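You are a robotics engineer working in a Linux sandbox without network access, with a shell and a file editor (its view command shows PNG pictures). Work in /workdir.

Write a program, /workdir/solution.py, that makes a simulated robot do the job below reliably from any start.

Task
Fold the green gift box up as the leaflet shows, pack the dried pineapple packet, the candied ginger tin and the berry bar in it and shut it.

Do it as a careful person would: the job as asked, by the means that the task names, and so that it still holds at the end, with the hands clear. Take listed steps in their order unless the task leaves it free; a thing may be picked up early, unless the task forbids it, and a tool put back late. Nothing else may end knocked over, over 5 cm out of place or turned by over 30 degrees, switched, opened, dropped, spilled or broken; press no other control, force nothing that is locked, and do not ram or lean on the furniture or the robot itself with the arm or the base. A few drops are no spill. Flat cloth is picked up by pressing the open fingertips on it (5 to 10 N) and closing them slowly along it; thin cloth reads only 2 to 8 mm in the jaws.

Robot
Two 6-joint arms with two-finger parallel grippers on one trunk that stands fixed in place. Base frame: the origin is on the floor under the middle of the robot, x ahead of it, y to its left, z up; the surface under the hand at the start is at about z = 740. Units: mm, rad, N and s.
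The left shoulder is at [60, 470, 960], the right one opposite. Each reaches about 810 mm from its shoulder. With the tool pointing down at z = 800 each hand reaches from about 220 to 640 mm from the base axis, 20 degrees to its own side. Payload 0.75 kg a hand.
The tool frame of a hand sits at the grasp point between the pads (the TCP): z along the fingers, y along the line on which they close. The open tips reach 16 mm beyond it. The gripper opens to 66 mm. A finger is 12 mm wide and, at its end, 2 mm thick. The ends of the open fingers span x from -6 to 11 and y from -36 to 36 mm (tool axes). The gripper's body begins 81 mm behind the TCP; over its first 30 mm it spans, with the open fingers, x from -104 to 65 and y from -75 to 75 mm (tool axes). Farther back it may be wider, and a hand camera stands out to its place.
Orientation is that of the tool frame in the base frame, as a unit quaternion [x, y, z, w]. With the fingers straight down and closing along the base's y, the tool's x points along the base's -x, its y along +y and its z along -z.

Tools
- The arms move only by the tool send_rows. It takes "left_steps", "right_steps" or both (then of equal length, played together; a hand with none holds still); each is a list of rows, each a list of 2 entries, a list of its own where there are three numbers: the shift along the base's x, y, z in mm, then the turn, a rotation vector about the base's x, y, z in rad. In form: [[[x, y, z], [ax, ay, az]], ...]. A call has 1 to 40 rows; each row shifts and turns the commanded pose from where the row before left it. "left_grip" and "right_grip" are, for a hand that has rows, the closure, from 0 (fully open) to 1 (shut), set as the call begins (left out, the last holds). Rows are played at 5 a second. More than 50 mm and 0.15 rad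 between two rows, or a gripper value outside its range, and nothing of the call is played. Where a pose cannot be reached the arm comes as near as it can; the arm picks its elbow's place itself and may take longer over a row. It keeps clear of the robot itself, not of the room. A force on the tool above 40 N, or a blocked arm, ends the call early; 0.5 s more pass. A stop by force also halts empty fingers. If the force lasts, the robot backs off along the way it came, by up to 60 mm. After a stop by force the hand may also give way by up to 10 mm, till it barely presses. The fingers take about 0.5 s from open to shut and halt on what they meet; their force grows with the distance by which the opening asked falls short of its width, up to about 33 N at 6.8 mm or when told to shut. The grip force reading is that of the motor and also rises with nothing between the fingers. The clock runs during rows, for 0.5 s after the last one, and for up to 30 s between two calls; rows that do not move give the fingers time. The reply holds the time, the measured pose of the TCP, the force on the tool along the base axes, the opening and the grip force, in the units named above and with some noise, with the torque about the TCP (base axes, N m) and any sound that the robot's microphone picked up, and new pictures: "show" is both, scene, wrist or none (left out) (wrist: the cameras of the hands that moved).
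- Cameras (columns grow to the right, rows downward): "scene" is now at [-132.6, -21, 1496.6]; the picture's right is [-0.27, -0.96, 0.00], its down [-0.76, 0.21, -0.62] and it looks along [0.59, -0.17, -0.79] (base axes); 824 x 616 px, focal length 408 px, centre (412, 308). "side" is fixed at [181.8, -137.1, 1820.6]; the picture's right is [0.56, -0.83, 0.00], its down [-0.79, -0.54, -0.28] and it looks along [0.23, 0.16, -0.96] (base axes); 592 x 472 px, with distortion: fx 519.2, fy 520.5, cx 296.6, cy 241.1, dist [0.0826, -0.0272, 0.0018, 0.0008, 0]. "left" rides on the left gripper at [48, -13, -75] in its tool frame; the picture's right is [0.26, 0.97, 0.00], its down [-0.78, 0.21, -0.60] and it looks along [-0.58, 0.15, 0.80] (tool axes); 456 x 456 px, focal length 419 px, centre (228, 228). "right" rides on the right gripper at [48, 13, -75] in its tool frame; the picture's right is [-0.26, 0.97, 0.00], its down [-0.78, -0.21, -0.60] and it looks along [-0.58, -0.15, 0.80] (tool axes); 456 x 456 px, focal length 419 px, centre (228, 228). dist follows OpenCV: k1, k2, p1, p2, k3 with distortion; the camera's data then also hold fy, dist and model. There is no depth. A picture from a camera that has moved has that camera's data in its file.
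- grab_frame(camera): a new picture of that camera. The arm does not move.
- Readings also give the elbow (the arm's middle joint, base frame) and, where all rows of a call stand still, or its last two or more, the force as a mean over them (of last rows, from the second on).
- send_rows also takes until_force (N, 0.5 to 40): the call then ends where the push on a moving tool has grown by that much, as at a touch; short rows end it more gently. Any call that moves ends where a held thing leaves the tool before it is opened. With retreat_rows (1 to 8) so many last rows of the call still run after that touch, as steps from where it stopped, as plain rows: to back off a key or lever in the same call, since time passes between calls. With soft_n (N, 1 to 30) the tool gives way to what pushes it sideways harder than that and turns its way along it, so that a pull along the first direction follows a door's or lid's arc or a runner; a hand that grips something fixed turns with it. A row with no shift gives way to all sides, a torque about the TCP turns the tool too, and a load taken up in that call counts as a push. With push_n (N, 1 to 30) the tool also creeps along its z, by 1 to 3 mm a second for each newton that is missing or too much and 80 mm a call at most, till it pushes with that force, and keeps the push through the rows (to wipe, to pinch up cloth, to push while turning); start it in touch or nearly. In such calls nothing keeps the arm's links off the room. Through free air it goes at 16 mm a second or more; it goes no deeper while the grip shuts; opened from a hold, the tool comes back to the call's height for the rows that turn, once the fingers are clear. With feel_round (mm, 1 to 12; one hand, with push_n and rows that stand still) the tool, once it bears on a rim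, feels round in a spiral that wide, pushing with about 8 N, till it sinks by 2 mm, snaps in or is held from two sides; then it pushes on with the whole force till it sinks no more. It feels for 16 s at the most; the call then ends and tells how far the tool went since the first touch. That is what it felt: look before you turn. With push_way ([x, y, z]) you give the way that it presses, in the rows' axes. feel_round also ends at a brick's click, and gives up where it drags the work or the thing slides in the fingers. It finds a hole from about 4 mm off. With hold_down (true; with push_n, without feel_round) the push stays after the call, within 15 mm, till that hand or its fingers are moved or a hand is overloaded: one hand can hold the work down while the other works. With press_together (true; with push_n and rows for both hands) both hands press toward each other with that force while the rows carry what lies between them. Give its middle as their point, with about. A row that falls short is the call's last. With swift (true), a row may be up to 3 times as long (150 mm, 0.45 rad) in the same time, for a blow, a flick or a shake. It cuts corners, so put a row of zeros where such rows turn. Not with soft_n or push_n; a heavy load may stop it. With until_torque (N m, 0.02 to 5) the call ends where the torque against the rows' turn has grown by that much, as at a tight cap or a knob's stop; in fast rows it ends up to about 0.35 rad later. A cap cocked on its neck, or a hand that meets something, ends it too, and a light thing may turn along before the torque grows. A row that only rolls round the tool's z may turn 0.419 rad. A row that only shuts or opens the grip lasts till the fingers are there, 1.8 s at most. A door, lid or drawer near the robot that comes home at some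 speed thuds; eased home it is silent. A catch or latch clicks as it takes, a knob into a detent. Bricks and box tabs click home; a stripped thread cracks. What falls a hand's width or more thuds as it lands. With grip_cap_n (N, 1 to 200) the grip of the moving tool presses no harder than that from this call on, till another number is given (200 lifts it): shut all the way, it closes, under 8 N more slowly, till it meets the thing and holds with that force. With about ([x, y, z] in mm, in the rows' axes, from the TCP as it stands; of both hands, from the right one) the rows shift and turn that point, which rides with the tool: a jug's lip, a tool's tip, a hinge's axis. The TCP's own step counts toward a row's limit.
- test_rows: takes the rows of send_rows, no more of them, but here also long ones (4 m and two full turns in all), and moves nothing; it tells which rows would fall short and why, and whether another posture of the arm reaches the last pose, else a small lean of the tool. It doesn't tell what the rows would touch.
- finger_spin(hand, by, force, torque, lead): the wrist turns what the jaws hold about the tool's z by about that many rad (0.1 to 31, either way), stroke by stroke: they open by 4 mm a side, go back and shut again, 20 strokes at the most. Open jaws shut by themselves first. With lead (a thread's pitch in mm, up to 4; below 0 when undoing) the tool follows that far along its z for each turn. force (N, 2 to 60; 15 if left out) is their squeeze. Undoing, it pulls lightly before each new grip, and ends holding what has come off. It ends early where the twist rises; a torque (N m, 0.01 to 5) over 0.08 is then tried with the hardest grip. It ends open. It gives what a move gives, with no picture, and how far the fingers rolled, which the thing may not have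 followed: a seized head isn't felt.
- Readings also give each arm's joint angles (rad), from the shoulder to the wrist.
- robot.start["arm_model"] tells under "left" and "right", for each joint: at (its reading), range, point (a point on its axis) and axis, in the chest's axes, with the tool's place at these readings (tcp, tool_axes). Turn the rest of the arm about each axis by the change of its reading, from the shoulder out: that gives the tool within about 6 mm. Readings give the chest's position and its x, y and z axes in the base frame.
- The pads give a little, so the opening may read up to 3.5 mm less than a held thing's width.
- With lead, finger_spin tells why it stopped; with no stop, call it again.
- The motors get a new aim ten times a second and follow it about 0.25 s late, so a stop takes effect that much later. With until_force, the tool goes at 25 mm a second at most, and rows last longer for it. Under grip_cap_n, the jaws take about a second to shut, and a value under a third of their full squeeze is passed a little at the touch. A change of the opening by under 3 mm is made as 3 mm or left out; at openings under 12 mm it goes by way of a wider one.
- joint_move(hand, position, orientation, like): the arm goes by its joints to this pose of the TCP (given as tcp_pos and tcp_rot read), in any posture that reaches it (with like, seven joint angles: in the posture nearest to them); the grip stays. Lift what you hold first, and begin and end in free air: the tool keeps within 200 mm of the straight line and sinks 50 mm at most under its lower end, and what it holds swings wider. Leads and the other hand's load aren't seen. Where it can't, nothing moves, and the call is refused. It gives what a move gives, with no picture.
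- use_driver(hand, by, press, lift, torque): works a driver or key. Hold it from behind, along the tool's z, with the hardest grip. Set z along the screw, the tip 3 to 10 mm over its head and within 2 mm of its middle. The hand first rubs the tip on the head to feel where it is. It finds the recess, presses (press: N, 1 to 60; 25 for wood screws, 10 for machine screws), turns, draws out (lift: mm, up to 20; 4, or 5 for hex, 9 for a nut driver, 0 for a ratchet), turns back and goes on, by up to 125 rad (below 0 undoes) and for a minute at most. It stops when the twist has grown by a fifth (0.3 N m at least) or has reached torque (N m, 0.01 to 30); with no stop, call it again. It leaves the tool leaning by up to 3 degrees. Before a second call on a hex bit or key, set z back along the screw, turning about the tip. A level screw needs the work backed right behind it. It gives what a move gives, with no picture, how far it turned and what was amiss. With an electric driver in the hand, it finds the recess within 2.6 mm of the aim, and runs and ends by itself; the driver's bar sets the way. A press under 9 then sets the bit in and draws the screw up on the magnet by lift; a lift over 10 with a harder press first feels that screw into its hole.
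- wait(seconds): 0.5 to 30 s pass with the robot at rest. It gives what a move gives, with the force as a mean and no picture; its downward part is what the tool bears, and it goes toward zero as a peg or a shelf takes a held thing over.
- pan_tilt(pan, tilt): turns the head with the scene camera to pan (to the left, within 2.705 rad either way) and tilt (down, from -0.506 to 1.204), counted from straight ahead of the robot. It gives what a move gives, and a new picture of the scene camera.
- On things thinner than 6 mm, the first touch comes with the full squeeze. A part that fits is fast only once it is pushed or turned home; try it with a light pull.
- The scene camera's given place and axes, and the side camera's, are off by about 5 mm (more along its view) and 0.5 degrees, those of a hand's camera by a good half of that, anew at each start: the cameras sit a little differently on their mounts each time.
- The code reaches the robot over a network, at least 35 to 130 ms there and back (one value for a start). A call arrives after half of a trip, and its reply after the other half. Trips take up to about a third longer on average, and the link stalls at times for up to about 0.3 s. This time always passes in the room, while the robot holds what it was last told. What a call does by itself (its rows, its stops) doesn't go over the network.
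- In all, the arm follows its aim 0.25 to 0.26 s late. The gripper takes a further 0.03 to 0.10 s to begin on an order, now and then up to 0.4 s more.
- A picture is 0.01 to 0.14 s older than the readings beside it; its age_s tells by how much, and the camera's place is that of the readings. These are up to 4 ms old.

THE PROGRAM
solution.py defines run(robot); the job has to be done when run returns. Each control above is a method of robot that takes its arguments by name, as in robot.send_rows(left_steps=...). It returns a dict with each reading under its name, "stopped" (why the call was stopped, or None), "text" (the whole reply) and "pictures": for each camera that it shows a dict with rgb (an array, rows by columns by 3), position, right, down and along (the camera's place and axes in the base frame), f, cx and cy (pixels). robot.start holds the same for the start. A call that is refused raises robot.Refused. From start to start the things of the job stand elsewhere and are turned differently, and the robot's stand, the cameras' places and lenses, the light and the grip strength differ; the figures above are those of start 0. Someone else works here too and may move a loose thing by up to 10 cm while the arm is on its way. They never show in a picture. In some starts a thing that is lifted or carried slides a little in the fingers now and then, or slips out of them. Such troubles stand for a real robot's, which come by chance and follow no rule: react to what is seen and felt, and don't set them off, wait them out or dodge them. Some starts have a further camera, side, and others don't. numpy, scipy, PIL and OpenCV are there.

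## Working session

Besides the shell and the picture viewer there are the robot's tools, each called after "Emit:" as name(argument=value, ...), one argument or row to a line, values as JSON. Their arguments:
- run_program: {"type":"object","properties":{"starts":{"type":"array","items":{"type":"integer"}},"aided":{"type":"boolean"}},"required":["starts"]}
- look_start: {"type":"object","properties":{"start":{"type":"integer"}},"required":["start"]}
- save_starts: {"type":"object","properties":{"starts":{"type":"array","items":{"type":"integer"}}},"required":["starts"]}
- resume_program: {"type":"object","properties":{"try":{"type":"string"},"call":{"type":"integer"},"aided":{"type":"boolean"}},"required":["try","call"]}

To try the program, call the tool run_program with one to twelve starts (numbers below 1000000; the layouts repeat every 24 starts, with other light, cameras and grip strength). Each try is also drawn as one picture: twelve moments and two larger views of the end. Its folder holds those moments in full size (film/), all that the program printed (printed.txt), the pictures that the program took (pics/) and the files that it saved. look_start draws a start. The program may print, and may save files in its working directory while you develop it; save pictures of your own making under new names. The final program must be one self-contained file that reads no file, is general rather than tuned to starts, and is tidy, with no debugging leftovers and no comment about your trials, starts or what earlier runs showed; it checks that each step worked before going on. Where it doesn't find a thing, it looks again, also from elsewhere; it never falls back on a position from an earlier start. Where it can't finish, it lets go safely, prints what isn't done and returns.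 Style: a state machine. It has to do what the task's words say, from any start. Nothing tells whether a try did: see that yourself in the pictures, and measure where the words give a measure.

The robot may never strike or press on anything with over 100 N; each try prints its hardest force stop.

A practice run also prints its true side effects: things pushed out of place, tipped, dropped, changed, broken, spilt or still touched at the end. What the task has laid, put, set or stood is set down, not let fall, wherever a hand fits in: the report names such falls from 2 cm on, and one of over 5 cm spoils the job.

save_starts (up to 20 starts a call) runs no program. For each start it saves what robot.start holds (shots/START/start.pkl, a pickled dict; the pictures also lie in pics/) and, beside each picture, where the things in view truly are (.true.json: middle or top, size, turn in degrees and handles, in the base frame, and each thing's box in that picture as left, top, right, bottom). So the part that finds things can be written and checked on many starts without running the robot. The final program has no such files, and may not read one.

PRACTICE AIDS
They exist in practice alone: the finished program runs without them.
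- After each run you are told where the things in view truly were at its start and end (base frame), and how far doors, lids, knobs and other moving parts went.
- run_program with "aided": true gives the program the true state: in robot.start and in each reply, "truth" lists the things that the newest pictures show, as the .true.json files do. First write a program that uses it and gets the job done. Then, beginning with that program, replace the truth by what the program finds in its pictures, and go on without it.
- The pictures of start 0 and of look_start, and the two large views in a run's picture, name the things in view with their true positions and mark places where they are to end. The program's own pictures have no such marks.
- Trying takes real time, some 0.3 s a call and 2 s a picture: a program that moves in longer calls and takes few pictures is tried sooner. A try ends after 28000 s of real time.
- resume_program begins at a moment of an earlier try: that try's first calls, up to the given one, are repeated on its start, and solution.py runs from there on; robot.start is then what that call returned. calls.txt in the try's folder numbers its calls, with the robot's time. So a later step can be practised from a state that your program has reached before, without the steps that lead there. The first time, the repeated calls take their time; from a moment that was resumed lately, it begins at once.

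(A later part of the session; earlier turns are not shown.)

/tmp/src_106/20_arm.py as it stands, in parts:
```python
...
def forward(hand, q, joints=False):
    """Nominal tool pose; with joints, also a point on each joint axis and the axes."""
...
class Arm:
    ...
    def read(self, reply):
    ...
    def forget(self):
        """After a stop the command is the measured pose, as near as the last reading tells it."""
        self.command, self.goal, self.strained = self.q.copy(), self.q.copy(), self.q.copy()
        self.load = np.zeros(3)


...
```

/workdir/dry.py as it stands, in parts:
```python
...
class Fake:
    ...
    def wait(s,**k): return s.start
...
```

View /workdir/v/s.png

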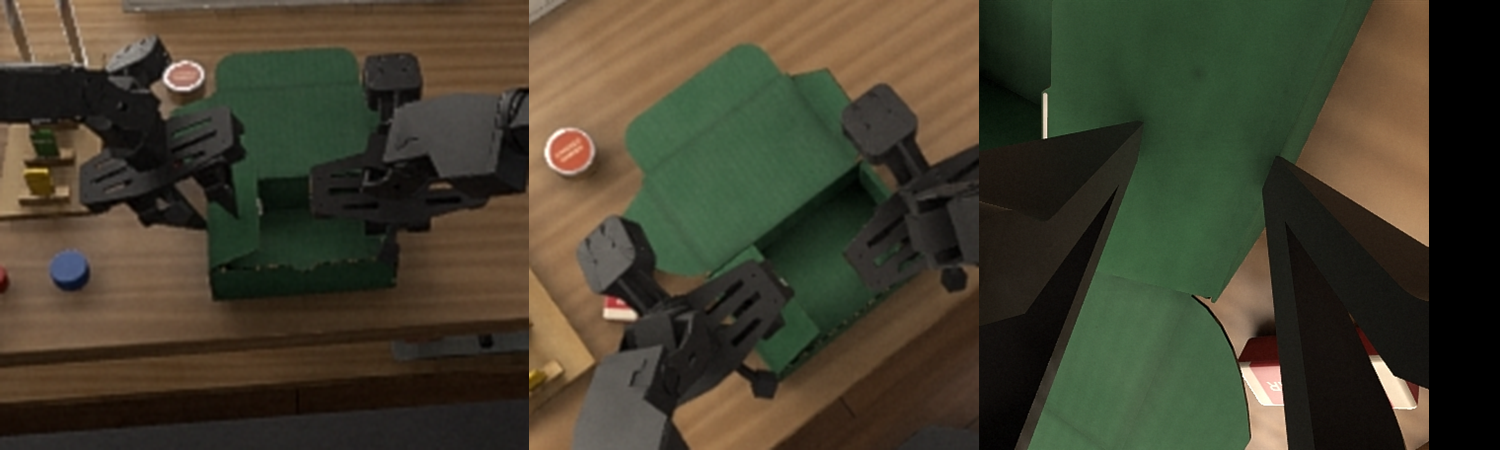

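```bash
cd /workdir && grep -n "def stroke" -A22 src/40_plan.py; cat ed.py; cat mk.sh; cat src/00_dev.py; sed -n 1,80p src/90_exp.py; cat sum.py
```

```text
134:    def stroke(self, name, steps, gap=None, **options):
135-        """Move through steps (tip, axes, force with which the finger ends push)."""
136-        goals = self.joints(name, [self.now(name)] + steps)
137-        if goals is None:
138-            raise Failed(f"the {name} arm cannot follow a stroke to {np.round(steps[-1][0])}")
139-        self.play({name: goals[1:]}, None if gap is None else {name: gap},
140-                  loads={name: [load for _, _, load in steps]}, **options)
def sub(f,a,b,n=1):
    import glob
    f=glob.glob('/workdir/src/'+f+'*')[0] if '/' not in f else f
    s=open(f).read(); assert a in s,(f,a); open(f,'w').write(s.replace(a,b,n))
def redef(f,name,text):
    """replace a method or function by name"""
    import glob,re
    f=glob.glob('/workdir/src/'+f+'*')[0];L=open(f).read().split('\n')
    i=next(k for k,l in enumerate(L) if re.match(r'\s*def %s\('%name,l));ind=len(L[i])-len(L[i].lstrip())
    j=next((k for k in range(i+1,len(L)) if L[k].strip() and len(L[k])-len(L[k].lstrip())<=ind),len(L))
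    while not L[j-1].strip(): j-=1
    new=text.strip('\n').split('\n') if text.strip() else []
    if not new and j<len(L) and not L[j].strip(): j+=1
    open(f,'w').write('\n'.join(L[:i]+new+L[j:]))
#!/bin/bash
cd /workdir; cat src/[0-5]*.py src/90_exp.py - > solution.py; python3 -m py_compile solution.py
import pickle, sys, time, json
import numpy as np
np.set_printoptions(precision=2,suppress=True,linewidth=200)
_OUT=[None]
def trace(*a):
    if _OUT[0] is None: print(*a)
    else: print(*[round(float(x),2) if isinstance(x,(float,np.floating)) else x for x in a],file=_OUT[0],flush=True)


# ---- experiment helpers
import traceback, os
CREASES = [name for name in PANELS if name != "floor"]
TRUE={'front wall':'front','back wall':'back','lid':'lid','tuck flap':'tuck'}
SHORT={'front':'F','back':'B','lid':'Lid','tuck':'Tk'}
for s_ in HANDS:
    for a_,b_,c_ in (('front ear','front ear','FE'),('back ear','back ear','BE'),('outer wall','outer','O'),('wall top','top','T'),('inner wall','inner','I'),('lid wing','wing','W')):
        TRUE[s_+' '+a_]=s_+' '+b_;SHORT[s_+' '+b_]=s_[0]+c_
def angle_text(A,m=1.5): return ' '.join('%s=%.0f'%(SHORT[n],A[n]) for n in CREASES if abs(A.get(n,0))>m)
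def truth_text(r):
    T=r.get('truth',[])
    return ' '.join(['~%d,%d,%d/%d/%d'%(*t['centre'],t['yaw'],t['tilt']) for t in T if t['name']=='green gift box']+[angle_text({TRUE[t['name'][15:]]:t['now'] for t in T if t['name'].startswith('green gift box') and 'now' in t})])
def good_name(n): return next((g for g,k in ((PACKET,'pineapple'),(TIN,'ginger'),(BAR,'berry')) if k in n),None)
class Spy:
    def __init__(s,robot): s.robot=robot; s.start=robot.start; s.Refused=robot.Refused; s.n=0; s.last=robot.start; s.keys=set(robot.start)|{'left_mean force','right_mean force'}; s.true={t['name']:t for t in robot.start.get('truth',[])}; s.job=None
    def __getattr__(s,name):
        f=getattr(s.robot,name)
        def call(**k):
            r=f(**k); s.last=r; s.n+=1
            for t in r.get('truth',[]): s.true[t['name']]=t
            for line in r['text'].split('\n'):
                if line.split(':')[0] not in s.keys and 'joints allow' not in line and 'stops so far' not in line and name!='grab_frame': trace('   TEXT',s.n,line[:160])
            if name=='send_rows' and s.job is not None:
                j=s.job
                for h in HANDS:
                    if h+'_steps' in k:
                        a=j.arms[h];a.read(r);B=(lambda p:np.round(j.box.local(p)+(0,0,CARD/2),1)) if j.box is not None else np.round
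                        print(s.n,[f.name for f in traceback.extract_stack()[:-1] if f.name not in('send','play','stroke','go','call','wrapped','run','exp','<module>')][-3:],h[0],B(a.tip(a.goal)),'is',B(a.tip()),'gap',a.gap,'F',np.round(rz(-j.box.place[2])@a.force) if j.box is not None else '',truth_text(r),file=j.detail,flush=True)
            return r
        return call
STEPS='scoop_wing raise_wing crease_front raise_back raise_front shift_by_front fold_ear crease_side fold_side lift_wall press_side shift_by_wall pack reseat raise_lid fold_wing fold_tuck shut_lid press_lid drag_blank make_room fetch drag_good free_hands calibrate_arm'.split()
def logged(n):
    def wrapped(s,*a,**k):
        if n!='make_room': trace('STEP',n,*[x for x in a if isinstance(x,str)],'call',s.robot.n)
        s.step=n+' '+' '.join(x for x in a if isinstance(x,str));s.stale=True
        try: return getattr(super(Lab,s),n)(*a,**k)
        except Failed as e:
            trace('FAILED',e,[f.name for f in traceback.extract_tb(e.__traceback__)][1:]);s.fails+=1
            if s.fails>s.max_fails: raise KeyboardInterrupt
            raise
        except Exception as e:
            trace('BUG',repr(e),[(f.name,f.lineno) for f in traceback.extract_tb(e.__traceback__)]);raise KeyboardInterrupt
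    return wrapped
class Lab(Job):
    max_fails=3;until=None;use_truth=True
    def __init__(s,robot):
        _OUT[0]=open('out.txt','w');s.detail=open('detail.txt','w'); super().__init__(Spy(robot)); s.robot.job=s; s.shots=[];s.pics={}; s.gauge=None; s.step='';s.stale=True;s.fails=0;s.k=0
    def play(s,goals,gaps=None,*a,**k):
        if s.box is not None:
            for h,g in goals.items():
                o=s.arms[OTHER[h]];A=s.arms[h];gap=(gaps or {}).get(h,A.gap);os_=o.surface();th=s.things()
                w={'hands':min(min(A.clearance(q,gap,os_)) for q in g[::2]),'fixed':min(A.headroom(q) for q in g),'things':min(A.clearance(q,gap,th)[0] for q in g[::2])}
                w={n:round(x) for n,x in w.items() if x<5}
                if w: trace('   NEAR',s.robot.n+1,h,w)
            if s.gauge is not None and 'truth' in s.robot.last:
                for h,g in goals.items():
                    A=s.arms[h];gap=(gaps or {}).get(h,A.gap)
                    for n,P in s.true_things().items():
                        if min(np.linalg.norm(P.mean(0)-A.tip(q)) for q in g)>450: continue
                        c=np.min([A.clearance(q,gap,P) for q in g[::2]+g[-1:]],axis=0)
                        if c.min()<10: trace('   TRUENEAR',s.robot.n+1,s.step,h,n,np.round(c))
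        super().play(goals,gaps,*a,**k)
    def true_things(s):
        T=s.__dict__.setdefault('TT',{})
        for t in s.robot.true.values():
            n=t['name']
            if 'centre' not in t or not t.get('size') or good_name(n) or 'gift box' in n: continue
            key=n+(str(t['centre'][:2]) if 'post' in n else '')
            if key in T: continue
            a,b,h=t['size'];lo,hi=t['foot_top_z']
            if hi<TABLE+3 or max(a,b)>600: continue
            P=block_surface(vec(-a/2,-b/2,lo),vec(a/2,b/2,hi),6)
            if 'float' in n: P=np.vstack([block_surface(vec(-12,-12,lo),vec(12,12,lo+30),6),block_surface(vec(-5,-5,lo),vec(5,5,hi),5)])
            if 'holder' in n: P[:,2]=np.minimum(P[:,2],TABLE+24)
            T[key]=np.column_stack([to_table(P[:,:2],np.r_[vec(*t['centre'][:2])+s.gauge[:2],t['yaw']*DEG]),P[:,2]])
        return T
    def true_place(s):
        t=s.robot.true['green gift box'];return vec(t['centre'][0],t['centre'][1],t['yaw']*DEG)
# summary of runs: python3 sum.py prefix
import sys,glob,re,collections
for D in sorted(glob.glob('/workdir/runs/%s*'%sys.argv[1]),key=lambda d:int(d.split('start')[1])):
    try: L=open(D+'/out.txt').read().split('\n')
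    except: print(D,'no out');continue
    st=[' '.join(l.split()[1:-2]) for l in L if l.startswith('STEP')];c=collections.Counter(st)
    rep={k:v for k,v in c.items() if (v>1 and k not in('drag_blank',) and not k.startswith('calib')) or k.startswith(('press_','reseat','fetch','drag_good','free'))}
    k=int(D.split('start')[1]);P=open(D+'/printed.txt').read().strip().split('\n')
    print('==',D.split('/')[-1],'L%d'%(k%24),'drags',c['drag_blank'],'parks',sum(l.startswith('park') for l in L),rep,L[-2],'|',P[-1][:8])
    for l,n in collections.Counter(l.split(': ',1)[-1][:110] for l in P if l.startswith('Trouble')).items(): print('     ',n,l)
    for l in L:
        if l.startswith('BUG') or l.startswith('ABORT') and 'Keyb' not in l: print('     ',l[:300])
```

```bash
cd /workdir && for d in runs/105_start* runs/104_start*; do echo $d; grep "'roll_wall'\]" $d/detail.txt | cut -c1-130 | sed "s/\['[^]]*\]//" | awk 'NR%3!=1'; done | head -90
```

```text
runs/105_start107
370  r [75.   0.5 49.2] is [75.4  0.1 45.5] gap 32.2 F [ 2. -2.  3.] ~373,-7,741/-95/0 lFE=89 l
371  r [71.9  0.7 26.9] is [71.6 -1.  23. ] gap 32.2 F [ 2. -3.  2.] ~371,-10,741/-95/0 B=87 lF
423  l [-75.    0.5  49.2] is [-76.8  -3.   46.3] gap 32.2 F [-3. -2.  2.] ~376,-20,741/-92/0 F
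424  l [-71.9   0.7  26.9] is [-72.1  -3.   23.8] gap 32.2 F [-3. -2.  2.] ~376,-20,741/-92/0 F
runs/105_start3005
317  r [75.   0.5 49.2] is [77.9 -0.2 47.2] gap 32.1 F [ 2. -2.  3.] ~376,-17,741/-96/0 B=86 lF
318  r [71.9  0.7 26.9] is [73.4 -1.  26.2] gap 32.1 F [ 2. -1.  2.] ~375,-20,741/-96/0 B=86 lF
370  l [-75.    0.5  49.2] is [-77.5  -2.3  44.7] gap 32.1 F [-2. -2.  2.] ~386,-27,741/-88/0 F
371  l [-71.9   0.7  26.9] is [-73.   -3.9  23.9] gap 32.1 F [-4. -2.  2.] ~386,-27,741/-88/0 F
runs/105_start3025
410  r [75.   0.5 49.2] is [79.2 -1.  47.3] gap 32.0 F [ 1. -2.  3.] ~378,-36,741/-91/0 B=88 lF
411  r [71.9  0.7 26.9] is [73.6 -1.5 24.3] gap 32.0 F [ 2. -2.  2.] ~377,-38,741/-91/0 B=88 lF
463  l [-75.    0.5  49.2] is [-75.2  -0.8  46.8] gap 32.0 F [-4. -3.  2.] ~377,-43,741/-89/0 F
464  l [-71.9   0.7  26.9] is [-71.9  -1.5  24.8] gap 32.0 F [-3. -2.  2.] ~377,-43,741/-89/0 F
runs/105_start3053
333  r [75.   0.5 49.2] is [76.9  1.6 47.3] gap 32.0 F [ 1. -2.  3.] ~374,-16,741/-95/0 B=87 lF
334  r [71.9  0.7 26.9] is [73.8 -0.3 24.5] gap 32.0 F [ 3. -3.  2.] ~373,-18,741/-95/0 B=87 lF
384  l [-75.    0.5  49.2] is [-76.3  -2.1  46.8] gap 32.2 F [-1. -3.  2.] ~374,-22,741/-96/0 F
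385  l [-71.9   0.7  26.9] is [-73.   -1.7  22.9] gap 32.0 F [-2. -2.  1.] ~374,-22,741/-96/0 F
runs/105_start3056
369  r [75.   0.5 49.2] is [77.4 -2.1 48.5] gap 32.4 F [ 2. -2.  5.] ~375,-9,741/-97/0 lFE=88 l
370  r [71.9  0.7 26.9] is [74.3 -3.5 24.2] gap 32.0 F [ 1. -1.  2.] ~374,-13,741/-95/0 B=86 lF
423  l [-75.    0.5  49.2] is [-75.   -2.1  45.3] gap 32.0 F [-2. -2.  2.] ~382,-19,741/-93/0 F
424  l [-71.9   0.7  26.9] is [-73.1  -2.2  24.5] gap 32.0 F [-2. -3.  2.] ~382,-19,741/-93/0 F
runs/105_start5094
440  r [75.   0.5 49.2] is [76.2 -5.8 49. ] gap 32.2 F [ 2. -2.  2.] ~368,-8,741/-92/0 B=86 lFE
441  r [71.9  0.7 26.9] is [71.2 -5.3 27.1] gap 32.2 F [ 2. -2.  3.] ~367,-9,741/-92/0 B=86 lFE
494  l [-75.    0.5  49.2] is [-76.   -2.   42.9] gap 32.2 F [-3. -2.  2.] ~372,-15,741/-91/0 F
495  l [-71.9   0.7  26.9] is [-73.8  -1.7  22. ] gap 32.2 F [-2. -1.  2.] ~372,-15,741/-91/0 F
runs/105_start5100
329  r [75.   0.5 49.2] is [75.6 -1.3 47.5] gap 32.2 F [ 1. -1.  4.] ~368,-9,741/-100/0 lFE=88 
330  r [71.9  0.7 26.9] is [73.4 -2.  23.1] gap 32.2 F [ 1. -1.  2.] ~367,-14,741/-98/0 B=86 lF
384  l [-75.    0.5  49.2] is [-74.9  -1.1  46.1] gap 32.2 F [-3. -2.  2.] ~375,-29,741/-92/0 F
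385  l [-71.9   0.7  26.9] is [-70.9  -2.8  24.7] gap 32.2 F [-3. -1.  3.] ~375,-29,741/-92/0 F
runs/105_start5104
397  r [75.   0.5 49.2] is [75.9 -2.3 48.9] gap 32.1 F [ 1. -2.  3.] ~378,-40,741/-97/0 B=86 lF
398  r [71.9  0.7 26.9] is [72.  -3.5 24.6] gap 32.1 F [ 3. -1.  2.] ~376,-44,741/-96/0 B=86 lF
451  l [-75.    0.5  49.2] is [-75.6  -2.6  44.5] gap 32.1 F [-3. -2.  2.] ~384,-52,741/-92/0 F
452  l [-71.9   0.7  26.9] is [-72.   -1.1  24.3] gap 32.1 F [-3. -2.  2.] ~384,-52,741/-92/0 F
runs/105_start5105
362  r [75.   0.5 49.2] is [74.5 -0.7 49.1] gap 32.1 F [ 1. -1.  2.] ~380,-35,741/-95/0 B=86 lF
363  r [71.9  0.7 26.9] is [71.2 -2.6 25.2] gap 32.1 F [ 2. -3.  2.] ~379,-37,741/-95/0 B=86 lF
416  l [-75.    0.5  49.2] is [-76.7  -2.8  45.2] gap 32.1 F [-3. -3.  3.] ~381,-43,741/-93/0 F
417  l [-71.9   0.7  26.9] is [-73.1  -1.9  24.5] gap 32.1 F [-3. -1.  3.] ~382,-43,741/-93/0 F
runs/105_start5106
392  r [75.   0.5 49.2] is [77.  -0.2 49.8] gap 32.2 F [ 2. -3.  3.] ~374,-10,741/-99/0 lFE=88 
393  r [71.9  0.7 26.9] is [72.9 -1.8 27.3] gap 32.0 F [ 2. -3.  2.] ~372,-13,741/-98/0 B=86 lF
448  l [-75.    0.5  49.2] is [-77.1  -2.4  45.6] gap 32.0 F [-2. -2.  2.] ~379,-24,741/-93/0 F
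449  l [-71.9   0.7  26.9] is [-73.9  -3.1  24.6] gap 32.0 F [-2. -2.  2.] ~379,-24,741/-93/0 F
runs/105_start5110
359  r [75.   0.5 49.2] is [76.7 -1.4 44. ] gap 32.2 F [ 1. -3.  2.] ~375,-12,741/-93/0 B=87 lF
360  r [71.9  0.7 26.9] is [71.7 -2.7 21.8] gap 32.2 F [ 2. -1.  1.] ~374,-14,741/-93/0 B=87 lF
415  l [-75.    0.5  49.2] is [-77.   -2.5  45.5] gap 32.0 F [-2. -3.  2.] ~377,-19,741/-91/0 F
416  l [-71.9   0.7  26.9] is [-73.9  -3.6  24.3] gap 32.0 F [-2. -2.  2.] ~377,-19,741/-91/0 F
runs/105_start5111
346  r [75.   0.5 49.2] is [76.6 -0.4 48.8] gap 32.3 F [-0. -1.  3.] ~385,-31,741/-94/0 B=87 lF
347  r [71.9  0.7 26.9] is [72.5 -1.6 25.7] gap 32.1 F [ 1. -1.  3.] ~384,-33,741/-94/0 B=87 lF
403  l [-75.    0.5  49.2] is [-73.8   1.4  56.7] gap 32.1 F [-2. -3.  3.] ~389,-40,741/-92/0 F
404  l [-71.9   0.7  26.9] is [-70.6   1.5  34.9] gap 32.1 F [-3. -2.  2.] ~389,-40,741/-92/0 F
runs/104_start5038
426  l [-75.    0.5  49.2] is [-75.9  -1.5  45.9] gap 32.0 F [-1. -3.  3.] ~376,-24,741/-92/0 F
427  l [-71.9   0.7  26.9] is [-72.   -2.5  23.6] gap 32.0 F [-2. -1.  2.] ~376,-24,741/-92/0 F
```

```bash
cd /workdir && grep "\] l \[" runs/105_start5111/detail.txt | awk '$1>250 && $1<470' | cut -c1-150 | sed "s/~.*//"; grep -n "TEXT\|STEP\|NEAR" runs/105_start5111/out.txt | sed -n 20,70p | cut -c1-160
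```

```text
251 ['press_on', 'reach', 'travel'] l [-160.     0.    23.8] is [-162.1    3.1   22.5] gap 0.0 F [-2. -3.  1.] 
253 ['fold_ear', 'hold_down', 'press_on'] l [-160.    -0.     1.8] is [-161.6    0.8    0.3] gap 0.0 F [ 1.  2. 12.] 
265 ['ears', 'fold_ear', 'lift_off'] l [-160.    -0.    23.8] is [-161.     1.6   23. ] gap 0.0 F [ 2.  0. -2.] 
266 ['look', 'park', 'travel'] l [-296.   -76.   257.4] is [-296.7  -76.1  256.1] gap 0.0 F [ 2.  2. -0.] 
268 ['look', 'look', 'travel'] l [-296.   -76.   257.4] is [-298.7  -77.1  256.1] gap 65.9 F [1. 2. 1.] 
276 ['take', 'reach', 'travel'] l [-120.7   70.4   52.3] is [-122.6   71.2   50.6] gap 24.4 F [-4. -5.  1.] 
278 ['fold_ear', 'take', 'slide'] l [-116.    60.8   26.4] is [-118.4   63.1   25.8] gap 24.4 F [-0. -1.  2.] 
279 ['fold_ear', 'take', 'settle'] l [-116.    60.8   26.4] is [-115.1   57.8   25.4] gap 24.4 F [ 5.  6. -2.] 
280 ['fold_ear', 'take', 'settle'] l [-116.    60.8   26.4] is [-114.3   59.5   26.6] gap 24.4 F [-3. -3.  2.] 
281 ['fold_ear', 'take', 'settle'] l [-116.    60.8   26.4] is [-115.9   60.6   25.9] gap 24.4 F [-4. -5.  1.] 
282 ['fold_ear', 'take', 'grip'] l [-116.    60.8   26.4] is [-116.2   61.    25.6] gap 1.1 F [-1. -2.  0.] 
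283 ['ears', 'fold_ear', 'follow'] l [-53.9  35.1  28.3] is [-55.1  35.   27.4] gap 1.1 F [-6. -4.  2.] 
285 ['ears', 'fold_ear', 'follow'] l [-80.7  17.7  28.3] is [-80.7  18.4  27.9] gap 1.1 F [3. 2. 0.] 
286 ['ears', 'fold_ear', 'leave'] l [-80.7  17.7  28.3] is [-80.   20.4  28.3] gap 1.1 F [ 3.  3. -3.] 
287 ['fold_ear', 'leave', 'grip'] l [-80.7  17.7  28.3] is [-79.5  21.5  28.9] gap 22.1 F [ 3.  2. -2.] 
288 ['fold_ear', 'leave', 'slide'] l [-80.3  12.   61.8] is [-80.2  13.   60.2] gap 22.1 F [ 4.  4. -2.] 
290 ['look', 'park', 'travel'] l [-296.1  -75.7  257.4] is [-295.9  -75.9  257.6] gap 22.1 F [2. 2. 0.] 
292 ['look', 'look', 'travel'] l [-296.1  -75.7  257.4] is [-296.6  -76.   257.1] gap 65.9 F [2. 1. 0.] 
300 ['take', 'reach', 'travel'] l [-118.7  -55.7   56. ] is [-119.   -54.5   55.7] gap 23.5 F [-2. -2.  1.] 
302 ['fold_ear', 'take', 'slide'] l [-117.3  -54.5   28. ] is [-119.1  -54.4   28. ] gap 23.5 F [-1.  1.  2.] 
303 ['fold_ear', 'take', 'settle'] l [-117.3  -54.5   28. ] is [-116.4  -55.1   28. ] gap 23.5 F [-2. -2.  1.] 
304 ['fold_ear', 'take', 'grip'] l [-117.3  -54.5   28. ] is [-116.1  -54.1   27.9] gap 1.1 F [-4. -2.  4.] 
305 ['ears', 'fold_ear', 'follow'] l [-52.6 -34.4  28.2] is [-55.  -31.8  27.5] gap 1.1 F [2. 2. 0.] 
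307 ['ears', 'fold_ear', 'follow'] l [-80.6 -16.3  28.2] is [-81.1 -14.7  26.8] gap 1.1 F [ 3.  3. -0.] 
308 ['ears', 'fold_ear', 'leave'] l [-80.6 -16.3  28.2] is [-80.6 -14.   27. ] gap 1.1 F [ 0.  0. -2.] 
309 ['fold_ear', 'leave', 'grip'] l [-80.6 -16.3  28.2] is [-79.4 -14.1  27.6] gap 22.1 F [ 1.  1. -2.] 
310 ['fold_ear', 'leave', 'slide'] l [-80.5 -14.6  62.1] is [-80.1 -15.1  60.7] gap 22.1 F [ 0.  0. -1.] 
312 ['look', 'park', 'travel'] l [-295.8  -81.3  257.4] is [-296.   -80.4  256.3] gap 22.1 F [ 2.  4. -0.] 
314 ['look', 'look', 'travel'] l [-295.8  -81.3  257.4] is [-296.5  -80.6  255.8] gap 65.7 F [ 1.  1. -1.] 
337 ['take', 'reach', 'travel'] l [-82.5  44.1  64.1] is [-83.7  44.6  63.8] gap 24.1 F [-4. -5.  0.] 
339 ['fold_side', 'take', 'slide'] l [-82.6  43.2  36.1] is [-83.5  44.5  36.9] gap 24.1 F [1. 1. 1.] 
340 ['fold_side', 'take', 'settle'] l [-82.6  43.2  36.1] is [-83.3  43.2  34.6] gap 24.1 F [-5. -4.  1.] 
341 ['fold_side', 'take', 'settle'] l [-82.6  43.2  36.1] is [-82.8  42.7  35.4] gap 24.1 F [ 1.  1. -2.] 
342 ['fold_side', 'take', 'grip'] l [-82.6  43.2  36.1] is [-81.9  43.   36.4] gap 1.1 F [ 3.  4. -0.] 
343 ['fold_side', 'lean_back', 'follow'] l [-83.   33.   32.3] is [-84.   32.4  32.1] gap 1.1 F [5. 4. 2.] 
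348 ['fold_side', 'lean_back', 'follow'] l [-83.   30.6  30.9] is [-83.7  27.8  30.8] gap 1.1 F [3. 1. 2.] 
362 ['sides', 'fold_side', 'leave'] l [-83.2  27.3  30.6] is [-81.3  28.3  37.5] gap 1.1 F [ 1.  2. -2.] 
363 ['fold_side', 'leave', 'grip'] l [-83.2  27.3  30.6] is [-79.4  29.2  40.3] gap 22.1 F [ 2.  2. -2.] 
364 ['fold_side', 'leave', 'slide'] l [-83.5  10.8  77.8] is [-78.8  12.2  88.4] gap 22.1 F [ 2.  2. -2.] 
365 ['look', 'park', 'travel'] l [-294.8  -87.2  257.4] is [-289.   -83.2  266.8] gap 22.1 F [1. 3. 1.] 
367 ['look', 'look', 'travel'] l [-294.8  -87.2  257.4] is [-289.9  -83.9  266.2] gap 65.7 F [1. 3. 1.] 
372 ['take', 'reach', 'travel'] l [-33.8 -51.1  63.1] is [-28.7 -47.9  74.4] gap 24.1 F [-6. -3.  0.] 
374 ['crease_side', 'take', 'slide'] l [-37.  -50.9  31.2] is [-31.3 -48.7  42.5] gap 24.1 F [1. 1. 1.] 
375 ['crease_side', 'take', 'settle'] l [-37.  -50.9  31.2] is [-37.7 -49.5  32.8] gap 24.1 F [ 3.  1. -2.] 
376 ['crease_side', 'take', 'settle'] l [-37.  -50.9  31.2] is [-37.2 -49.3  31.8] gap 24.1 F [ 6.  4. -2.] 
377 ['crease_side', 'take', 'settle'] l [-37.  -50.9  31.2] is [-36.5 -49.9  31.4] gap 24.1 F [ 6.  4. -2.] 
378 ['crease_side', 'take', 'grip'] l [-37.  -50.9  31.2] is [-36.1 -50.   31.4] gap 1.5 F [5. 3. 0.] 
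379 ['sides', 'crease_side', 'follow'] l [-77.6 -50.9  57.3] is [-85.1 -58.8  57.7] gap 1.5 F [3. 2. 3.] 
381 ['sides', 'crease_side', 'follow'] l [-30.9 -49.  -16.6] is [-30.7 -49.8 -16.8] gap 1.5 F [-7. -4.  7.] 
382 ['sides', 'crease_side', 'leave'] l [-37.  -49.   31.2] is [-35.  -48.4  31.5] gap 1.7 F [ 4.  2. -1.] 
383 ['crease_side', 'leave', 'grip'] l [-37.  -49.   31.2] is [-34.7 -48.1  31.9] gap 21.4 F [ 0.  1. -2.] 
384 ['crease_side', 'leave', 'slide'] l [-33.6 -47.2  65. ] is [-31.4 -45.8  64.1] gap 21.4 F [ 0. -0. -1.] 
385 ['look', 'park', 'travel'] l [-295.3  -90.1  257.4] is [-290.1  -86.   265.4] gap 21.4 F [2. 3. 0.] 
386 ['look', 'look', 'travel'] l [-295.3  -90.1  257.4] is [-290.1  -86.3  265.8] gap 65.9 F [1. 3. 0.] 
397 ['lift_wall', 'reach', 'travel'] l [-165.     1.7   30.2] is [-160.     4.4   40.3] gap 60.1 F [-3. -2.  1.] 
398 ['fold_side', 'roll_wall', 'lift_wall'] l [-61.1   1.7  92. ] is [-52.1   3.1 104.9] gap 60.1 F [-5. -3.  0.] 
400 ['fold_side', 'roll_wall', 'lift_wall'] l [-151.    -8.7  105.4] is [-145.5   -4.5  116.1] gap 60.1 F [ 3.  2. -1.] 
401 ['roll_wall', 'reach', 'travel'] l [-174.4    0.    54.2] is [-169.5    4.    65.8] gap 0.0 F [-0. -1.  2.] 
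402 ['sides', 'fold_side', 'roll_wall'] l [-85.2  -0.   77.8] is [-77.8   1.7  89.8] gap 0.0 F [-4. -3.  1.] 
403 ['sides', 'fold_side', 'roll_wall'] l [-75.    0.5  49.2] is [-73.8   1.4  56.7] gap 32.1 F [-2. -3.  3.] 
404 ['sides', 'fold_side', 'roll_wall'] l [-71.9   0.7  26.9] is [-70.6   1.5  34.9] gap 32.1 F [-3. -2.  2.] 
409 ['sides', 'fold_side', 'squeeze_wall'] l [-70.    0.3  23.9] is [-69.    3.6  33.3] gap 32.3 F [-4. -2.  2.] 
410 ['sides', 'fold_side', 'squeeze_wall'] l [-74.   -0.   22.8] is [-71.1   2.2  32.5] gap 25.8 F [-4. -1.  2.] 
411 ['sides', 'fold_side', 'squeeze_wall'] l [-77.5  -0.3  21.6] is [-73.5   1.2  31.4] gap 18.3 F [-4. -2.  4.] 
412 ['sides', 'fold_side', 'squeeze_wall'] l [-80.5  -0.2  21.3] is [-74.2   1.2  31.7] gap 13.7 F [5. 3. 0.] 
413 ['sides', 'fold_side', 'squeeze_wall'] l [-82.5  -0.1  22.1] is [-75.2   0.9  32.1] gap 12.2 F [ 5.  3. -0.] 
414 ['sides', 'fold_side', 'squeeze_wall'] l [-82.5   0.   22.8] is [-78.7   2.3  31.9] gap 9.2 F [ 4.  3. -0.] 
415 ['fold_side', 'lock_wall', 'grip'] l [-82.5   0.   22.8] is [-78.8   2.   32. ] gap 8.6 F [ 4.  3. -2.] 
416 ['sides', 'fold_side', 'lock_wall'] l [-83.   -0.   13.8] is [-78.2   1.4  24.8] gap 9.7 F [ 2.  2. 19.] 
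417 ['sides', 'fold_side', 'lock_wall'] l [-78.2   1.4  24.8] is [-74.3   4.5  35. ] gap 7.1 F [ 1. -0. -2.] 
418 ['fold_side', 'lock_wall', 'grip'] l [-78.2   1.4  24.8] is [-73.    5.2  35.8] gap 12.8 F [ 2.  1. -2.] 
419 ['sides', 'fold_side', 'lock_wall'] l [-81.    0.   25.8] is [-75.5   3.8  35.8] gap 12.8 F [ 2.  1. -3.] 
420 ['fold_side', 'lock_wall', 'grip'] l [-81.    0.   25.8] is [-75.5   3.8  36.4] gap 5.9 F [1. 0. 0.] 
421 ['sides', 'fold_side', 'lock_wall'] l [-83.   -0.   13.8] is [-77.9   1.4  25.2] gap 6.1 F [ 5.  4. 20.] 
422 ['sides', 'fold_side', 'lock_wall'] l [-77.9   1.4  25.2] is [-78.7   5.9  34.1] gap 5.7 F [-0. -0. -1.] 
423 ['sides', 'fold_side', 'leave'] l [-77.9   1.4  25.2] is [-78.5   6.   34.7] gap 5.7 F [ 0.  0. -1.] 
424 ['fold_side', 'leave', 'grip'] l [-77.9   1.4  25.2] is [-77.4   6.5  37.5] gap 23.7 F [-0.  1. -2.] 
425 ['fold_side', 'leave', 'slide'] l [-77.9 -17.4  76.9] is [-74.4 -13.8  85.8] gap 23.7 F [ 5.  3. -2.] 
426 ['look', 'park', 'travel'] l [-298.2  -89.6  257.4] is [-293.4  -85.6  266.9] gap 23.7 F [2. 3. 0.] 
427 ['look', 'look', 'travel'] l [-298.2  -89.6  257.4] is [-293.4  -87.   266.5] gap 65.9 F [2. 2. 1.] 
452 ['view_from_above', 'view_from', 'travel'] l [ -94.6 -322.7  207.7] is [ -94.  -317.3  218.1] gap 65.9 F [ 0. -2.  1.] 
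453 ['pick', 'reach', 'travel'] l [ -96.9 -287.2   56. ] is [ -98.1 -282.9   65.7] gap 54.0 F [ 1. -2.  1.] 
454 ['put_in', 'pick', 'settle'] l [ -96.9 -287.2   56. ] is [-100.9 -283.2   60.4] gap 54.0 F [-1. -0.  2.] 
455 ['put_in', 'pick', 'settle'] l [ -96.9 -287.2   56. ] is [ -98.  -287.3   56.7] gap 54.0 F [0. 0. 1.] 
457 ['pack', 'put_in', 'pick'] l [ -96.9 -287.2   16. ] is [ -98.4 -288.    17.1] gap 54.0 F [-1. -1.  1.] 
458 ['put_in', 'pick', 'settle'] l [ -96.9 -287.2   16. ] is [ -96.6 -288.7   15.1] gap 54.0 F [ 1. -2.  1.] 
459 ['put_in', 'pick', 'grip'] l [ -96.9 -287.2   16. ] is [ -96.1 -288.9   14.8] gap 35.7 F [ 2. -3.  1.] 
460 ['pack', 'put_in', 'pick'] l [ -96.9 -287.2   56. ] is [ -93.8 -290.1   51.8] gap 35.7 F [-1. -1. -3.] 
461 ['put_in', 'reach', 'travel'] l [ 4.   2.  85.5] is [ 4.   7.4 94. ] gap 35.7 F [ 0. -8. -1.] 
464 ['fill', 'pack', 'put_in'] l [ 4.   2.  85.5] is [ 4.   7.7 94. ] gap 35.7 F [-0. -7. -2.] 
465 ['pack', 'put_in', 'settle'] l [ 4.   2.  85.5] is [ 2.8  3.7 89.1] gap 35.7 F [-1.  8. -1.] 
466 ['pack', 'put_in', 'settle'] l [ 4.   2.  85.5] is [ 3.7  3.3 86.5] gap 35.7 F [-0.  8. -1.] 
467 ['fill', 'pack', 'put_in'] l [ 4.   2.  45.5] is [ 3.3  1.7 49.4] gap 35.7 F [0. 1. 1.] 
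468 ['pack', 'put_in', 'settle'] l [ 4.   2.  45.5] is [ 3.4  0.5 43.8] gap 35.7 F [ 1. -7. -1.] 
469 ['pack', 'put_in', 'settle'] l [ 4.   2.  45.5] is [ 3.7  3.  46.3] gap 35.7 F [ 0. -6.  1.] 
88:   TEXT 353 stopped in row 3 (right hand): the held thing left the tool; the commanded pose is now the measured one
89:   TEXT 357 heard: click
92:STEP crease_side left call 371
97:STEP fold_side left call 389
99:STEP lift_wall left call 396
100:   TEXT 421 heard: click
103:STEP shift_by_wall fill call 431
107:STEP pack pineapple packet call 451
114:STEP pack ginger tin call 479
122:STEP pack berry bar call 509
133:STEP shift_by_wall lid call 540
137:STEP raise_lid call 559
141:STEP fold_wing right call 579
147:STEP fold_wing left call 607
153:STEP fold_tuck call 636
159:STEP shut_lid call 666
```

```bash
cd /workdir && cat src/40_plan.py; grep -n "trim" src/*.py
```

```text
# ---------------------------------------------------------------- ways through free air

JOINT_STEP = vec(0.05, 0.05, 0.06, 0.12, 0.1, 0.13)


class Planner(Mover):
    """Takes a hand from place to place without touching the box, the things or the other arm."""

    def __init__(self, robot):
        super().__init__(robot)
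        self.box = None
        self.bench = None
        self.goods = {}   # places of the goods that lie on the table
        self.packed = {}  # places, in the box's frame, of those that lie in the box
        self.unsure = set()  # the goods that have to be looked for again
        self.spots_tried = []  # where goods were to be put aside
        self.reseated = collections.Counter()  # how often each has been moved in the box
        self.in_hand = None  # name, grasp and former place of the one that is being carried
        self.failures = 0  # of steps, one after the other

    def things(self, without=None):
        """Points on everything on the table but the box."""
        points = [np.zeros((0, 3)) if self.bench is None else self.bench.points]
        return np.vstack(points + [good_surface(name, place) for name, place in self.goods.items() if name != without])

    def obstacles(self, name, without=None):
        card = [] if self.box is None else [self.box.surface()]
        card += [good_surface(good, self.in_box(place), TABLE + CARD) for good, place in self.packed.items() if good != without]
        return np.vstack([self.arms[OTHER[name]].surface(), self.things(without)] + card)

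    def in_box(self, place):
        """A place in the box's frame as a place on the table."""
        return np.r_[to_table(place[:2], self.box.place), place[2] + self.box.place[2]]

    def room(self, name, q, gap, points):
        """How far the hand, and what it carries, stay from the points, the table and the robot."""
        arm = self.arms[name]
        room = min(*arm.clearance(q, gap, points), arm.headroom(q), arm.tip(q)[2] - TABLE)
        if arm.carried is not None:
            p, R = arm.pose(q)
            carried, near = p + arm.carried @ R.T, points[abs(points - p).max(1) < 100]
            room = min(room, carried[:, 2].min() - TABLE, cdist(carried, near).min(initial=60))
        return room

    def parked(self, name):
        """Joint angles at which a hand is out of the way and its camera looks at the work place."""
        arm = self.arms[name]
        eye, (at, axes) = vec(290, 350 * arm.side - 15, 1070), arm.camera_in_tool()
        R = tool_frame(vec(430, -15 - 70 * arm.side, TABLE + 20) - eye, UP) @ axes.T
        return arm.solve(eye - R @ at, R)

    def park(self, *names):
        """Take hands out of the way. One that is hemmed in goes last, and first straight to where it has most room."""
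        hemmed_in = []
        for name in names:
            try:
                self.travel(name, self.parked(name))
            except HemmedIn:
                hemmed_in.append(name)
        for name in hemmed_in:
            arm, points = self.arms[name], self.obstacles(name)
            self.go(name, arm.pose(max(self.detours(name, arm.goal), key=lambda q: min(self.room(name, q, arm.gap, points), 25))))
            self.travel(name, self.parked(name))

    def detours(self, name, q):
        """Joint angles near q, with the hand raised or drawn back."""
        arm = self.arms[name]
        p, R = arm.pose(q)
        home = unit((SHOULDER[name] - p) * (1, 1, 0))
        shifts = [way * length for way in (UP, -R[:, 2], unit(UP + home), unit(UP - (1, 0, 0)))
                  for length in (35, 80, 140, 210)]
        return [q] + [near for near in (arm.solve(p + shift, R) for shift in shifts) if near is not None]

    def travel(self, name, target, gap=None, margin=20, **options):
        """Swing to the joint angles by the shortest of some ways that keep clear of everything, widely if there is one."""
        arm, points = self.arms[name], self.obstacles(name)
        if abs(target - arm.goal).max() < 1e-6 and (gap is None or abs(gap - arm.gap) < 2):
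            return
        widest = max(arm.gap, gap or 0)
        ends = [(arm.tip(q), self.room(name, q, widest, points)) for q in (arm.goal, target)]
        known = {}

        def free(a, b, least, widening):
            """Near its ends a way may be as narrow as they are."""
            key = a.tobytes(), b.tobytes(), least
            if key not in known:
                count = 1 + int(2.5 * max(abs(b - a) / JOINT_STEP))
                steps = (a + (b - a) * t for t in np.random.default_rng(0).permutation(np.linspace(0, 1, count + 1)))
                known[key] = all(self.room(name, q, widest, points) > min(
                    [least] + [room - 2 + widening * np.linalg.norm(arm.tip(q) - tip) for tip, room in ends]) for q in steps)
            return known[key]

        middles = [], [self.parked(name)], [arm.solve(vec(330, 180 * arm.side, 1000), DOWN)]
        ways = [[arm.goal, a] + middle + [b, target] for a in self.detours(name, arm.goal)
                for b in self.detours(name, target) for middle in middles]
        ways.sort(key=lambda way: np.linalg.norm(np.diff(way, axis=0) / JOINT_STEP, axis=1).sum())
        for width, way in itertools.product(((margin, 0.1), (margin - 6, 0.02)), ways):
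            if all(free(way[k], way[k + 1], *width) for k in [0, -2] + list(range(1, len(way) - 2))):
                goals = [a + (b - a) * t for a, b in zip(way, way[1:])
                         for t in np.linspace(0, 1, 1 + int(np.ceil(max(abs(b - a) / JOINT_STEP))))[1:]] + [target]
                arm.trim = np.zeros(6)
                return self.play({name: goals}, None if gap is None else {name: gap},
                                 loads={name: [ZERO] * len(goals)}, **options)
        raise HemmedIn(f"the {name} hand finds no free way to {np.round(arm.tip(target))}")

    def joints(self, name, poses):
        """Joint goals for a chain of poses (tip, axes), or None where the arm cannot follow it."""
        goals = []
        for tip, R, *_ in poses:
            q = self.arms[name].solve(*at_tip(tip, R))
            if q is None or goals and abs(q - goals[-1]).max() > 0.9:
                return None
            goals.append(q)
        return goals

    def reach(self, name, tip, R, gap=None, **options):
        q = self.arms[name].solve(*at_tip(tip, R))
        if q is None:
            raise Failed(f"the {name} hand does not reach {np.round(tip)}")
        self.travel(name, q, gap, **options)

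    def now(self, name):
        """Where the finger ends are meant to be, and the tool's axes."""
        arm = self.arms[name]
        return arm.tip(arm.goal), arm.pose(arm.goal)[1]

    def slide(self, name, *tips, **options):
        """Move the finger ends along straight lines without turning the hand."""
        R = self.now(name)[1]
        self.go(name, *[at_tip(tip, R) for tip in tips], **options)

    def stroke(self, name, steps, gap=None, **options):
        """Move through steps (tip, axes, force with which the finger ends push)."""
        goals = self.joints(name, [self.now(name)] + steps)
        if goals is None:
            raise Failed(f"the {name} arm cannot follow a stroke to {np.round(steps[-1][0])}")
        self.play({name: goals[1:]}, None if gap is None else {name: gap},
                  loads={name: [load for _, _, load in steps]}, **options)
src/20_arm.py:109:        self.trim = np.zeros(6)
src/20_arm.py:219:        return strained + middle + self.trim + self.way * half
src/20_arm.py:315:        """In free air, trim the command until the fingertips truly are at the goal. A stretched arm is left be."""
src/20_arm.py:326:            arm.trim += miss * np.where(way == arm.way, 0.9, 0.5)
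src/40_plan.py:103:                arm.trim = np.zeros(6)
```

```bash
cd /workdir && sed -n 350,362p runs/105_start5111/calls.txt; echo; grep -n -B2 -A2 "joint_move" runs/106_start6023/calls.txt | tr '\n' '|'; echo; awk '$1>=347 && $1<=363' runs/105_start5111/detail.txt | cut -c1-140; for d in runs/10[1-6]_start*; do echo -n "$(basename $d): "; grep joint_move $d/calls.txt | awk '{printf "%s%s ", $1, (NF>4?"*":"")}'; echo; done; grep -h -i refus runs/10[1-6]*/calls.txt | sort | uniq -c | head
```

```text
350 988.8 s send_rows
351 990.0 s send_rows
352 991.3 s send_rows
353 992.9 s send_rows
354 994.4 s send_rows
355 995.6 s send_rows
356 997.6 s send_rows
357 999.9 s send_rows
358 1000.9 s send_rows
359 1002.0 s send_rows
360 1003.6 s send_rows
361 1005.0 s send_rows
362 1006.1 s send_rows

1:1 0.8 s joint_move|2:2 1.8 s joint_move|3-3 6.3 s send_rows|4-4 10.0 s send_rows|--|423-423 1133.8 s send_rows|424-424 1135.9 s send_rows|425:425 1136.8 s joint_move|426:426 1137.7 s joint_move|427-427 1138.7 s send_rows|428-428 1140.2 s send_rows|--|468-468 1223.9 s send_rows|469-469 1225.4 s send_rows|470:470 1226.2 s joint_move|471:471 1227.1 s joint_move|472-472 1228.4 s send_rows|473-473 1229.9 s send_rows|474:474 1230.8 s joint_move|475:475 1231.7 s joint_move|476-476 1232.9 s send_rows|477-477 1234.2 s send_rows|
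347 ['sides', 'fold_side', 'roll_wall'] r [71.9  0.7 26.9] is [72.5 -1.6 25.7] gap 32.1 F [ 1. -1.  3.] ~384,-33,741/-94/0 B=87 lFE=88 lBE=9
348 ['fold_side', 'lean_back', 'follow'] l [-83.   30.6  30.9] is [-83.7  27.8  30.8] gap 1.1 F [3. 1. 2.] ~384,-34,741/-93/0 B=91 lFE=88 lB
349 ['sides', 'fold_side', 'squeeze_wall'] r [70.   0.3 23.9] is [70.6 -1.3 22.6] gap 32.1 F [ 1. -2.  2.] ~384,-34,741/-93/0 B=91 lFE=88 lB
350 ['sides', 'fold_side', 'squeeze_wall'] r [74.  -0.  22.7] is [76.6 -0.5 21.9] gap 23.3 F [ 1. -0.  2.] ~384,-37,741/-92/0 B=91 lFE=88 lB
351 ['sides', 'fold_side', 'squeeze_wall'] r [77.5 -0.  20.7] is [78.   0.2 21.4] gap 17.2 F [-4.  3. -1.] ~385,-36,741/-92/0 B=91 lFE=88 lB
352 ['sides', 'fold_side', 'squeeze_wall'] r [80.5 -0.  20.7] is [79.7 -0.4 21.3] gap 14.5 F [-3.  2.  0.] ~384,-36,741/-93/0 B=91 lFE=88 lB
353 ['sides', 'fold_side', 'squeeze_wall'] r [82.5  0.  21.8] is [83.4 -0.  21.6] gap 8.6 F [-0. -0.  0.] ~385,-35,741/-92/0 B=91 lFE=88 lBE
354 ['sides', 'fold_side', 'squeeze_wall'] r [82.5  0.  21.8] is [82.2 -0.  23.8] gap 8.6 F [ 2. -1.  0.] ~385,-35,741/-93/0 B=91 lFE=88 lBE
355 ['sides', 'fold_side', 'squeeze_wall'] r [82.5 -0.  22.8] is [81.3  0.6 26.7] gap 8.8 F [ 0. -1. -2.] ~386,-35,743/-93/1 B=91 lFE=88 lBE
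356 ['fold_side', 'lock_wall', 'grip'] r [82.5 -0.  22.8] is [81.6  1.5 27.4] gap 6.1 F [-0.  1. -0.] ~386,-34,743/-93/1 B=91 lFE=88 lBE=92 
357 ['sides', 'fold_side', 'lock_wall'] r [83.  -0.  13.7] is [84.2 -2.3 17.6] gap 5.9 F [ 0.  0. 15.] ~383,-36,741/-93/0 B=91 lFE=88 lBE=91
358 ['sides', 'fold_side', 'lock_wall'] r [84.2 -2.3 17.6] is [84.1  1.3 22.3] gap 5.9 F [ 1. -0.  0.] ~385,-37,743/-92/2 B=91 lFE=88 lBE=91
359 ['sides', 'fold_side', 'leave'] r [84.2 -2.3 17.6] is [83.9  1.6 22.8] gap 5.9 F [ 1.  1. -0.] ~385,-36,744/-92/2 B=91 lFE=88 lBE=91 lO=
360 ['fold_side', 'leave', 'grip'] r [84.2 -2.3 17.6] is [81.6  1.6 26.1] gap 23.9 F [-2. -0. -2.] ~386,-36,742/-92/0 B=91 lFE=88 lBE=91 rFE
361 ['fold_side', 'leave', 'slide'] r [ 84.2 -21.1  69.3] is [ 80.6 -18.4  77. ] gap 23.9 F [-3.  2. -1.] ~386,-36,742/-92/0 B=91 lFE=88 lBE
362 ['sides', 'fold_side', 'leave'] l [-83.2  27.3  30.6] is [-81.3  28.3  37.5] gap 1.1 F [ 1.  2. -2.] ~386,-38,749/-92/1 B=91 lFE=88 lBE=
363 ['fold_side', 'leave', 'grip'] l [-83.2  27.3  30.6] is [-79.4  29.2  40.3] gap 22.1 F [ 2.  2. -2.] ~386,-38,741/-92/0 B=91 lFE=88 lBE=
101_start5016: 1 2 392 393 448 449 
101_start5017: 1 2 409 410 465 466 
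101_start5018: 1 2 396 397 
101_start5019: 1 2 348 349 404 405 
101_start5020: 1 2 395 396 449 450 
101_start5021: 1 2 353 354 358 359 413 414 
101_start5022: 1 2 453 454 509 510 549 550 622 623 
101_start5023: 1 2 191 361 362 418 419 
101_start5024: 1 2 430 431 
101_start5025: 1 2 353 354 408 409 
101_start5026: 1 2 358 359 412 413 
101_start5027: 1 2 377 434 435 
102_start3018: 1 2 432 433 
102_start3036: 1 2 331 332 385 386 
102_start3037: 1 2 421 422 425 426 
102_start3071: 1 2 
102_start5030: 1 2 380 381 437 438 441 442 
102_start5031: 1 2 385 386 441 442 
102_start5032: 1 2 389 390 443 444 
102_start5033: 1 2 358 359 413 414 455 456 
102_start5035: 1 2 335 336 339 340 
102_start5036: 1 2 331 332 385 386 
102_start5037: 1 2 366 367 420 421 
102_start5038: 1 2 374 375 431 432 
103_start5038: 1 2 374 375 
104_start5038: 1 2 374 375 437 438 441 442 445 446 
105_start107: 1 2 377 380 381 433 434 437 438 
105_start3005: 1 2 325 326 381 382 
105_start3025: 1 2 418 419 473 474 477 478 
105_start3053: 1 2 341 342 395 396 
105_start3056: 1 2 376 377 380 381 433 434 
105_start5094: 1 2 504 505 
105_start5100: 1 2 336 337 340 341 394 395 398 399 
105_start5104: 1 2 405 406 462 463 
105_start5105: 1 2 370 371 427 428 
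105_start5106: 1 2 45 46 399 400 460 461 504 505 
105_start5110: 1 2 426 427 
105_start5111: 1 2 
106_start6012: 1 2 339 340 394 395 434 435 
106_start6013: 1 2 366 367 423 424 
106_start6014: 1 2 365 366 422 423 426 427 
106_start6015: 1 2 365 366 421 422 
106_start6016: 1 2 47 48 511 512 515 516 
106_start6017: 1 2 364 365 368 369 429 430 
106_start6018: 1 2 394 395 456 457 460 461 
106_start6019: 1 2 333 334 337 338 392 393 
106_start6020: 1 2 371 372 
106_start6021: 1 2 371 372 427 428 
106_start6022: 1 2 362 363 419 420 520 521 
106_start6023: 1 2 425 426 470 471 474 475 
```

```bash
cd /workdir && ./mk.sh <<'E'
def exp(s):
    r=s.robot.robot
    print(r.start['text'])
    for k in range(2):
        w=r.wait(seconds=1.0);print(w['left_tcp_pos'],w['right_tcp_pos'],w['left_ft_force'],w['right_ft_force'])
    for name in HANDS:
        arm=s.arms[name];arm.read(w)
        for label,q in (('aim',None),('measured',arm.q.copy())):
            arm.forget()
            command=arm.aim(arm.q.copy()) if q is None else q
            p,R=forward(name,command)
            for like in (None,w[name+'_joint angles']):
                try:
                    k={} if like is None else {'like':like}
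                    x=r.joint_move(hand=name,position=p.tolist(),orientation=Rotation.from_matrix(R).as_quat().tolist(),**k)
                    print(name,label,like is not None,'ok',p,x[name+'_tcp_pos'])
                except r.Refused as e: print(name,label,like is not None,'refused',e)
E
sed -n 80,200p src/90_exp.py | grep -n "def run" -A25
```

```text
45:    def run_from(s,state):
46-        s.survey=state;s.run()
47-    def snap(s,tag,cams=('scene',)):
48-        for c in cams:
49-            p=s.robot.grab_frame(camera=c)['pictures'][c];im=p['rgb'][...,::-1]
50-            if c in('scene','side'):
51-                u,v=np.int32(View(p).project(s.box.point(0,30,30)));im=cv2.copyMakeBorder(im,200,200,200,200,0)[v+200-114:v+200+114,u+200-114:u+200+114];im=cv2.resize(im,None,fx=2,fy=2,interpolation=cv2.INTER_CUBIC)
52-            cv2.imwrite('s%02d_%s.png'%(s.k,tag),cv2.convertScaleAbs(im,alpha=1.35));s.k+=1
53-for n_ in STEPS: setattr(Lab,n_,logged(n_))
54:def run(robot):
55-    if 'left' not in robot.start.get('pictures',{}) or 'right' not in robot.start['pictures']:
56-        st=pickle.load(open('/workdir/shots/12/start.pkl','rb'));robot.start.update({k:v for k,v in st.items() if k not in robot.start or k=='pictures'})
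57-    s=Lab(robot);t0=time.time()
58-    try: exp(s)
59-    except (Exception,KeyboardInterrupt):
60-        e=sys.exc_info();trace('ABORT',repr(e[1])[:200],[(f.name,f.lineno) for f in traceback.extract_tb(e[2])][1:] if e[0] is not KeyboardInterrupt else '')
61-    trace('END calls',s.robot.n,'real',round(time.time()-t0),'cpu',round(time.process_time()),'MB',__import__('resource').getrusage(0).ru_maxrss//1024)
62-
```

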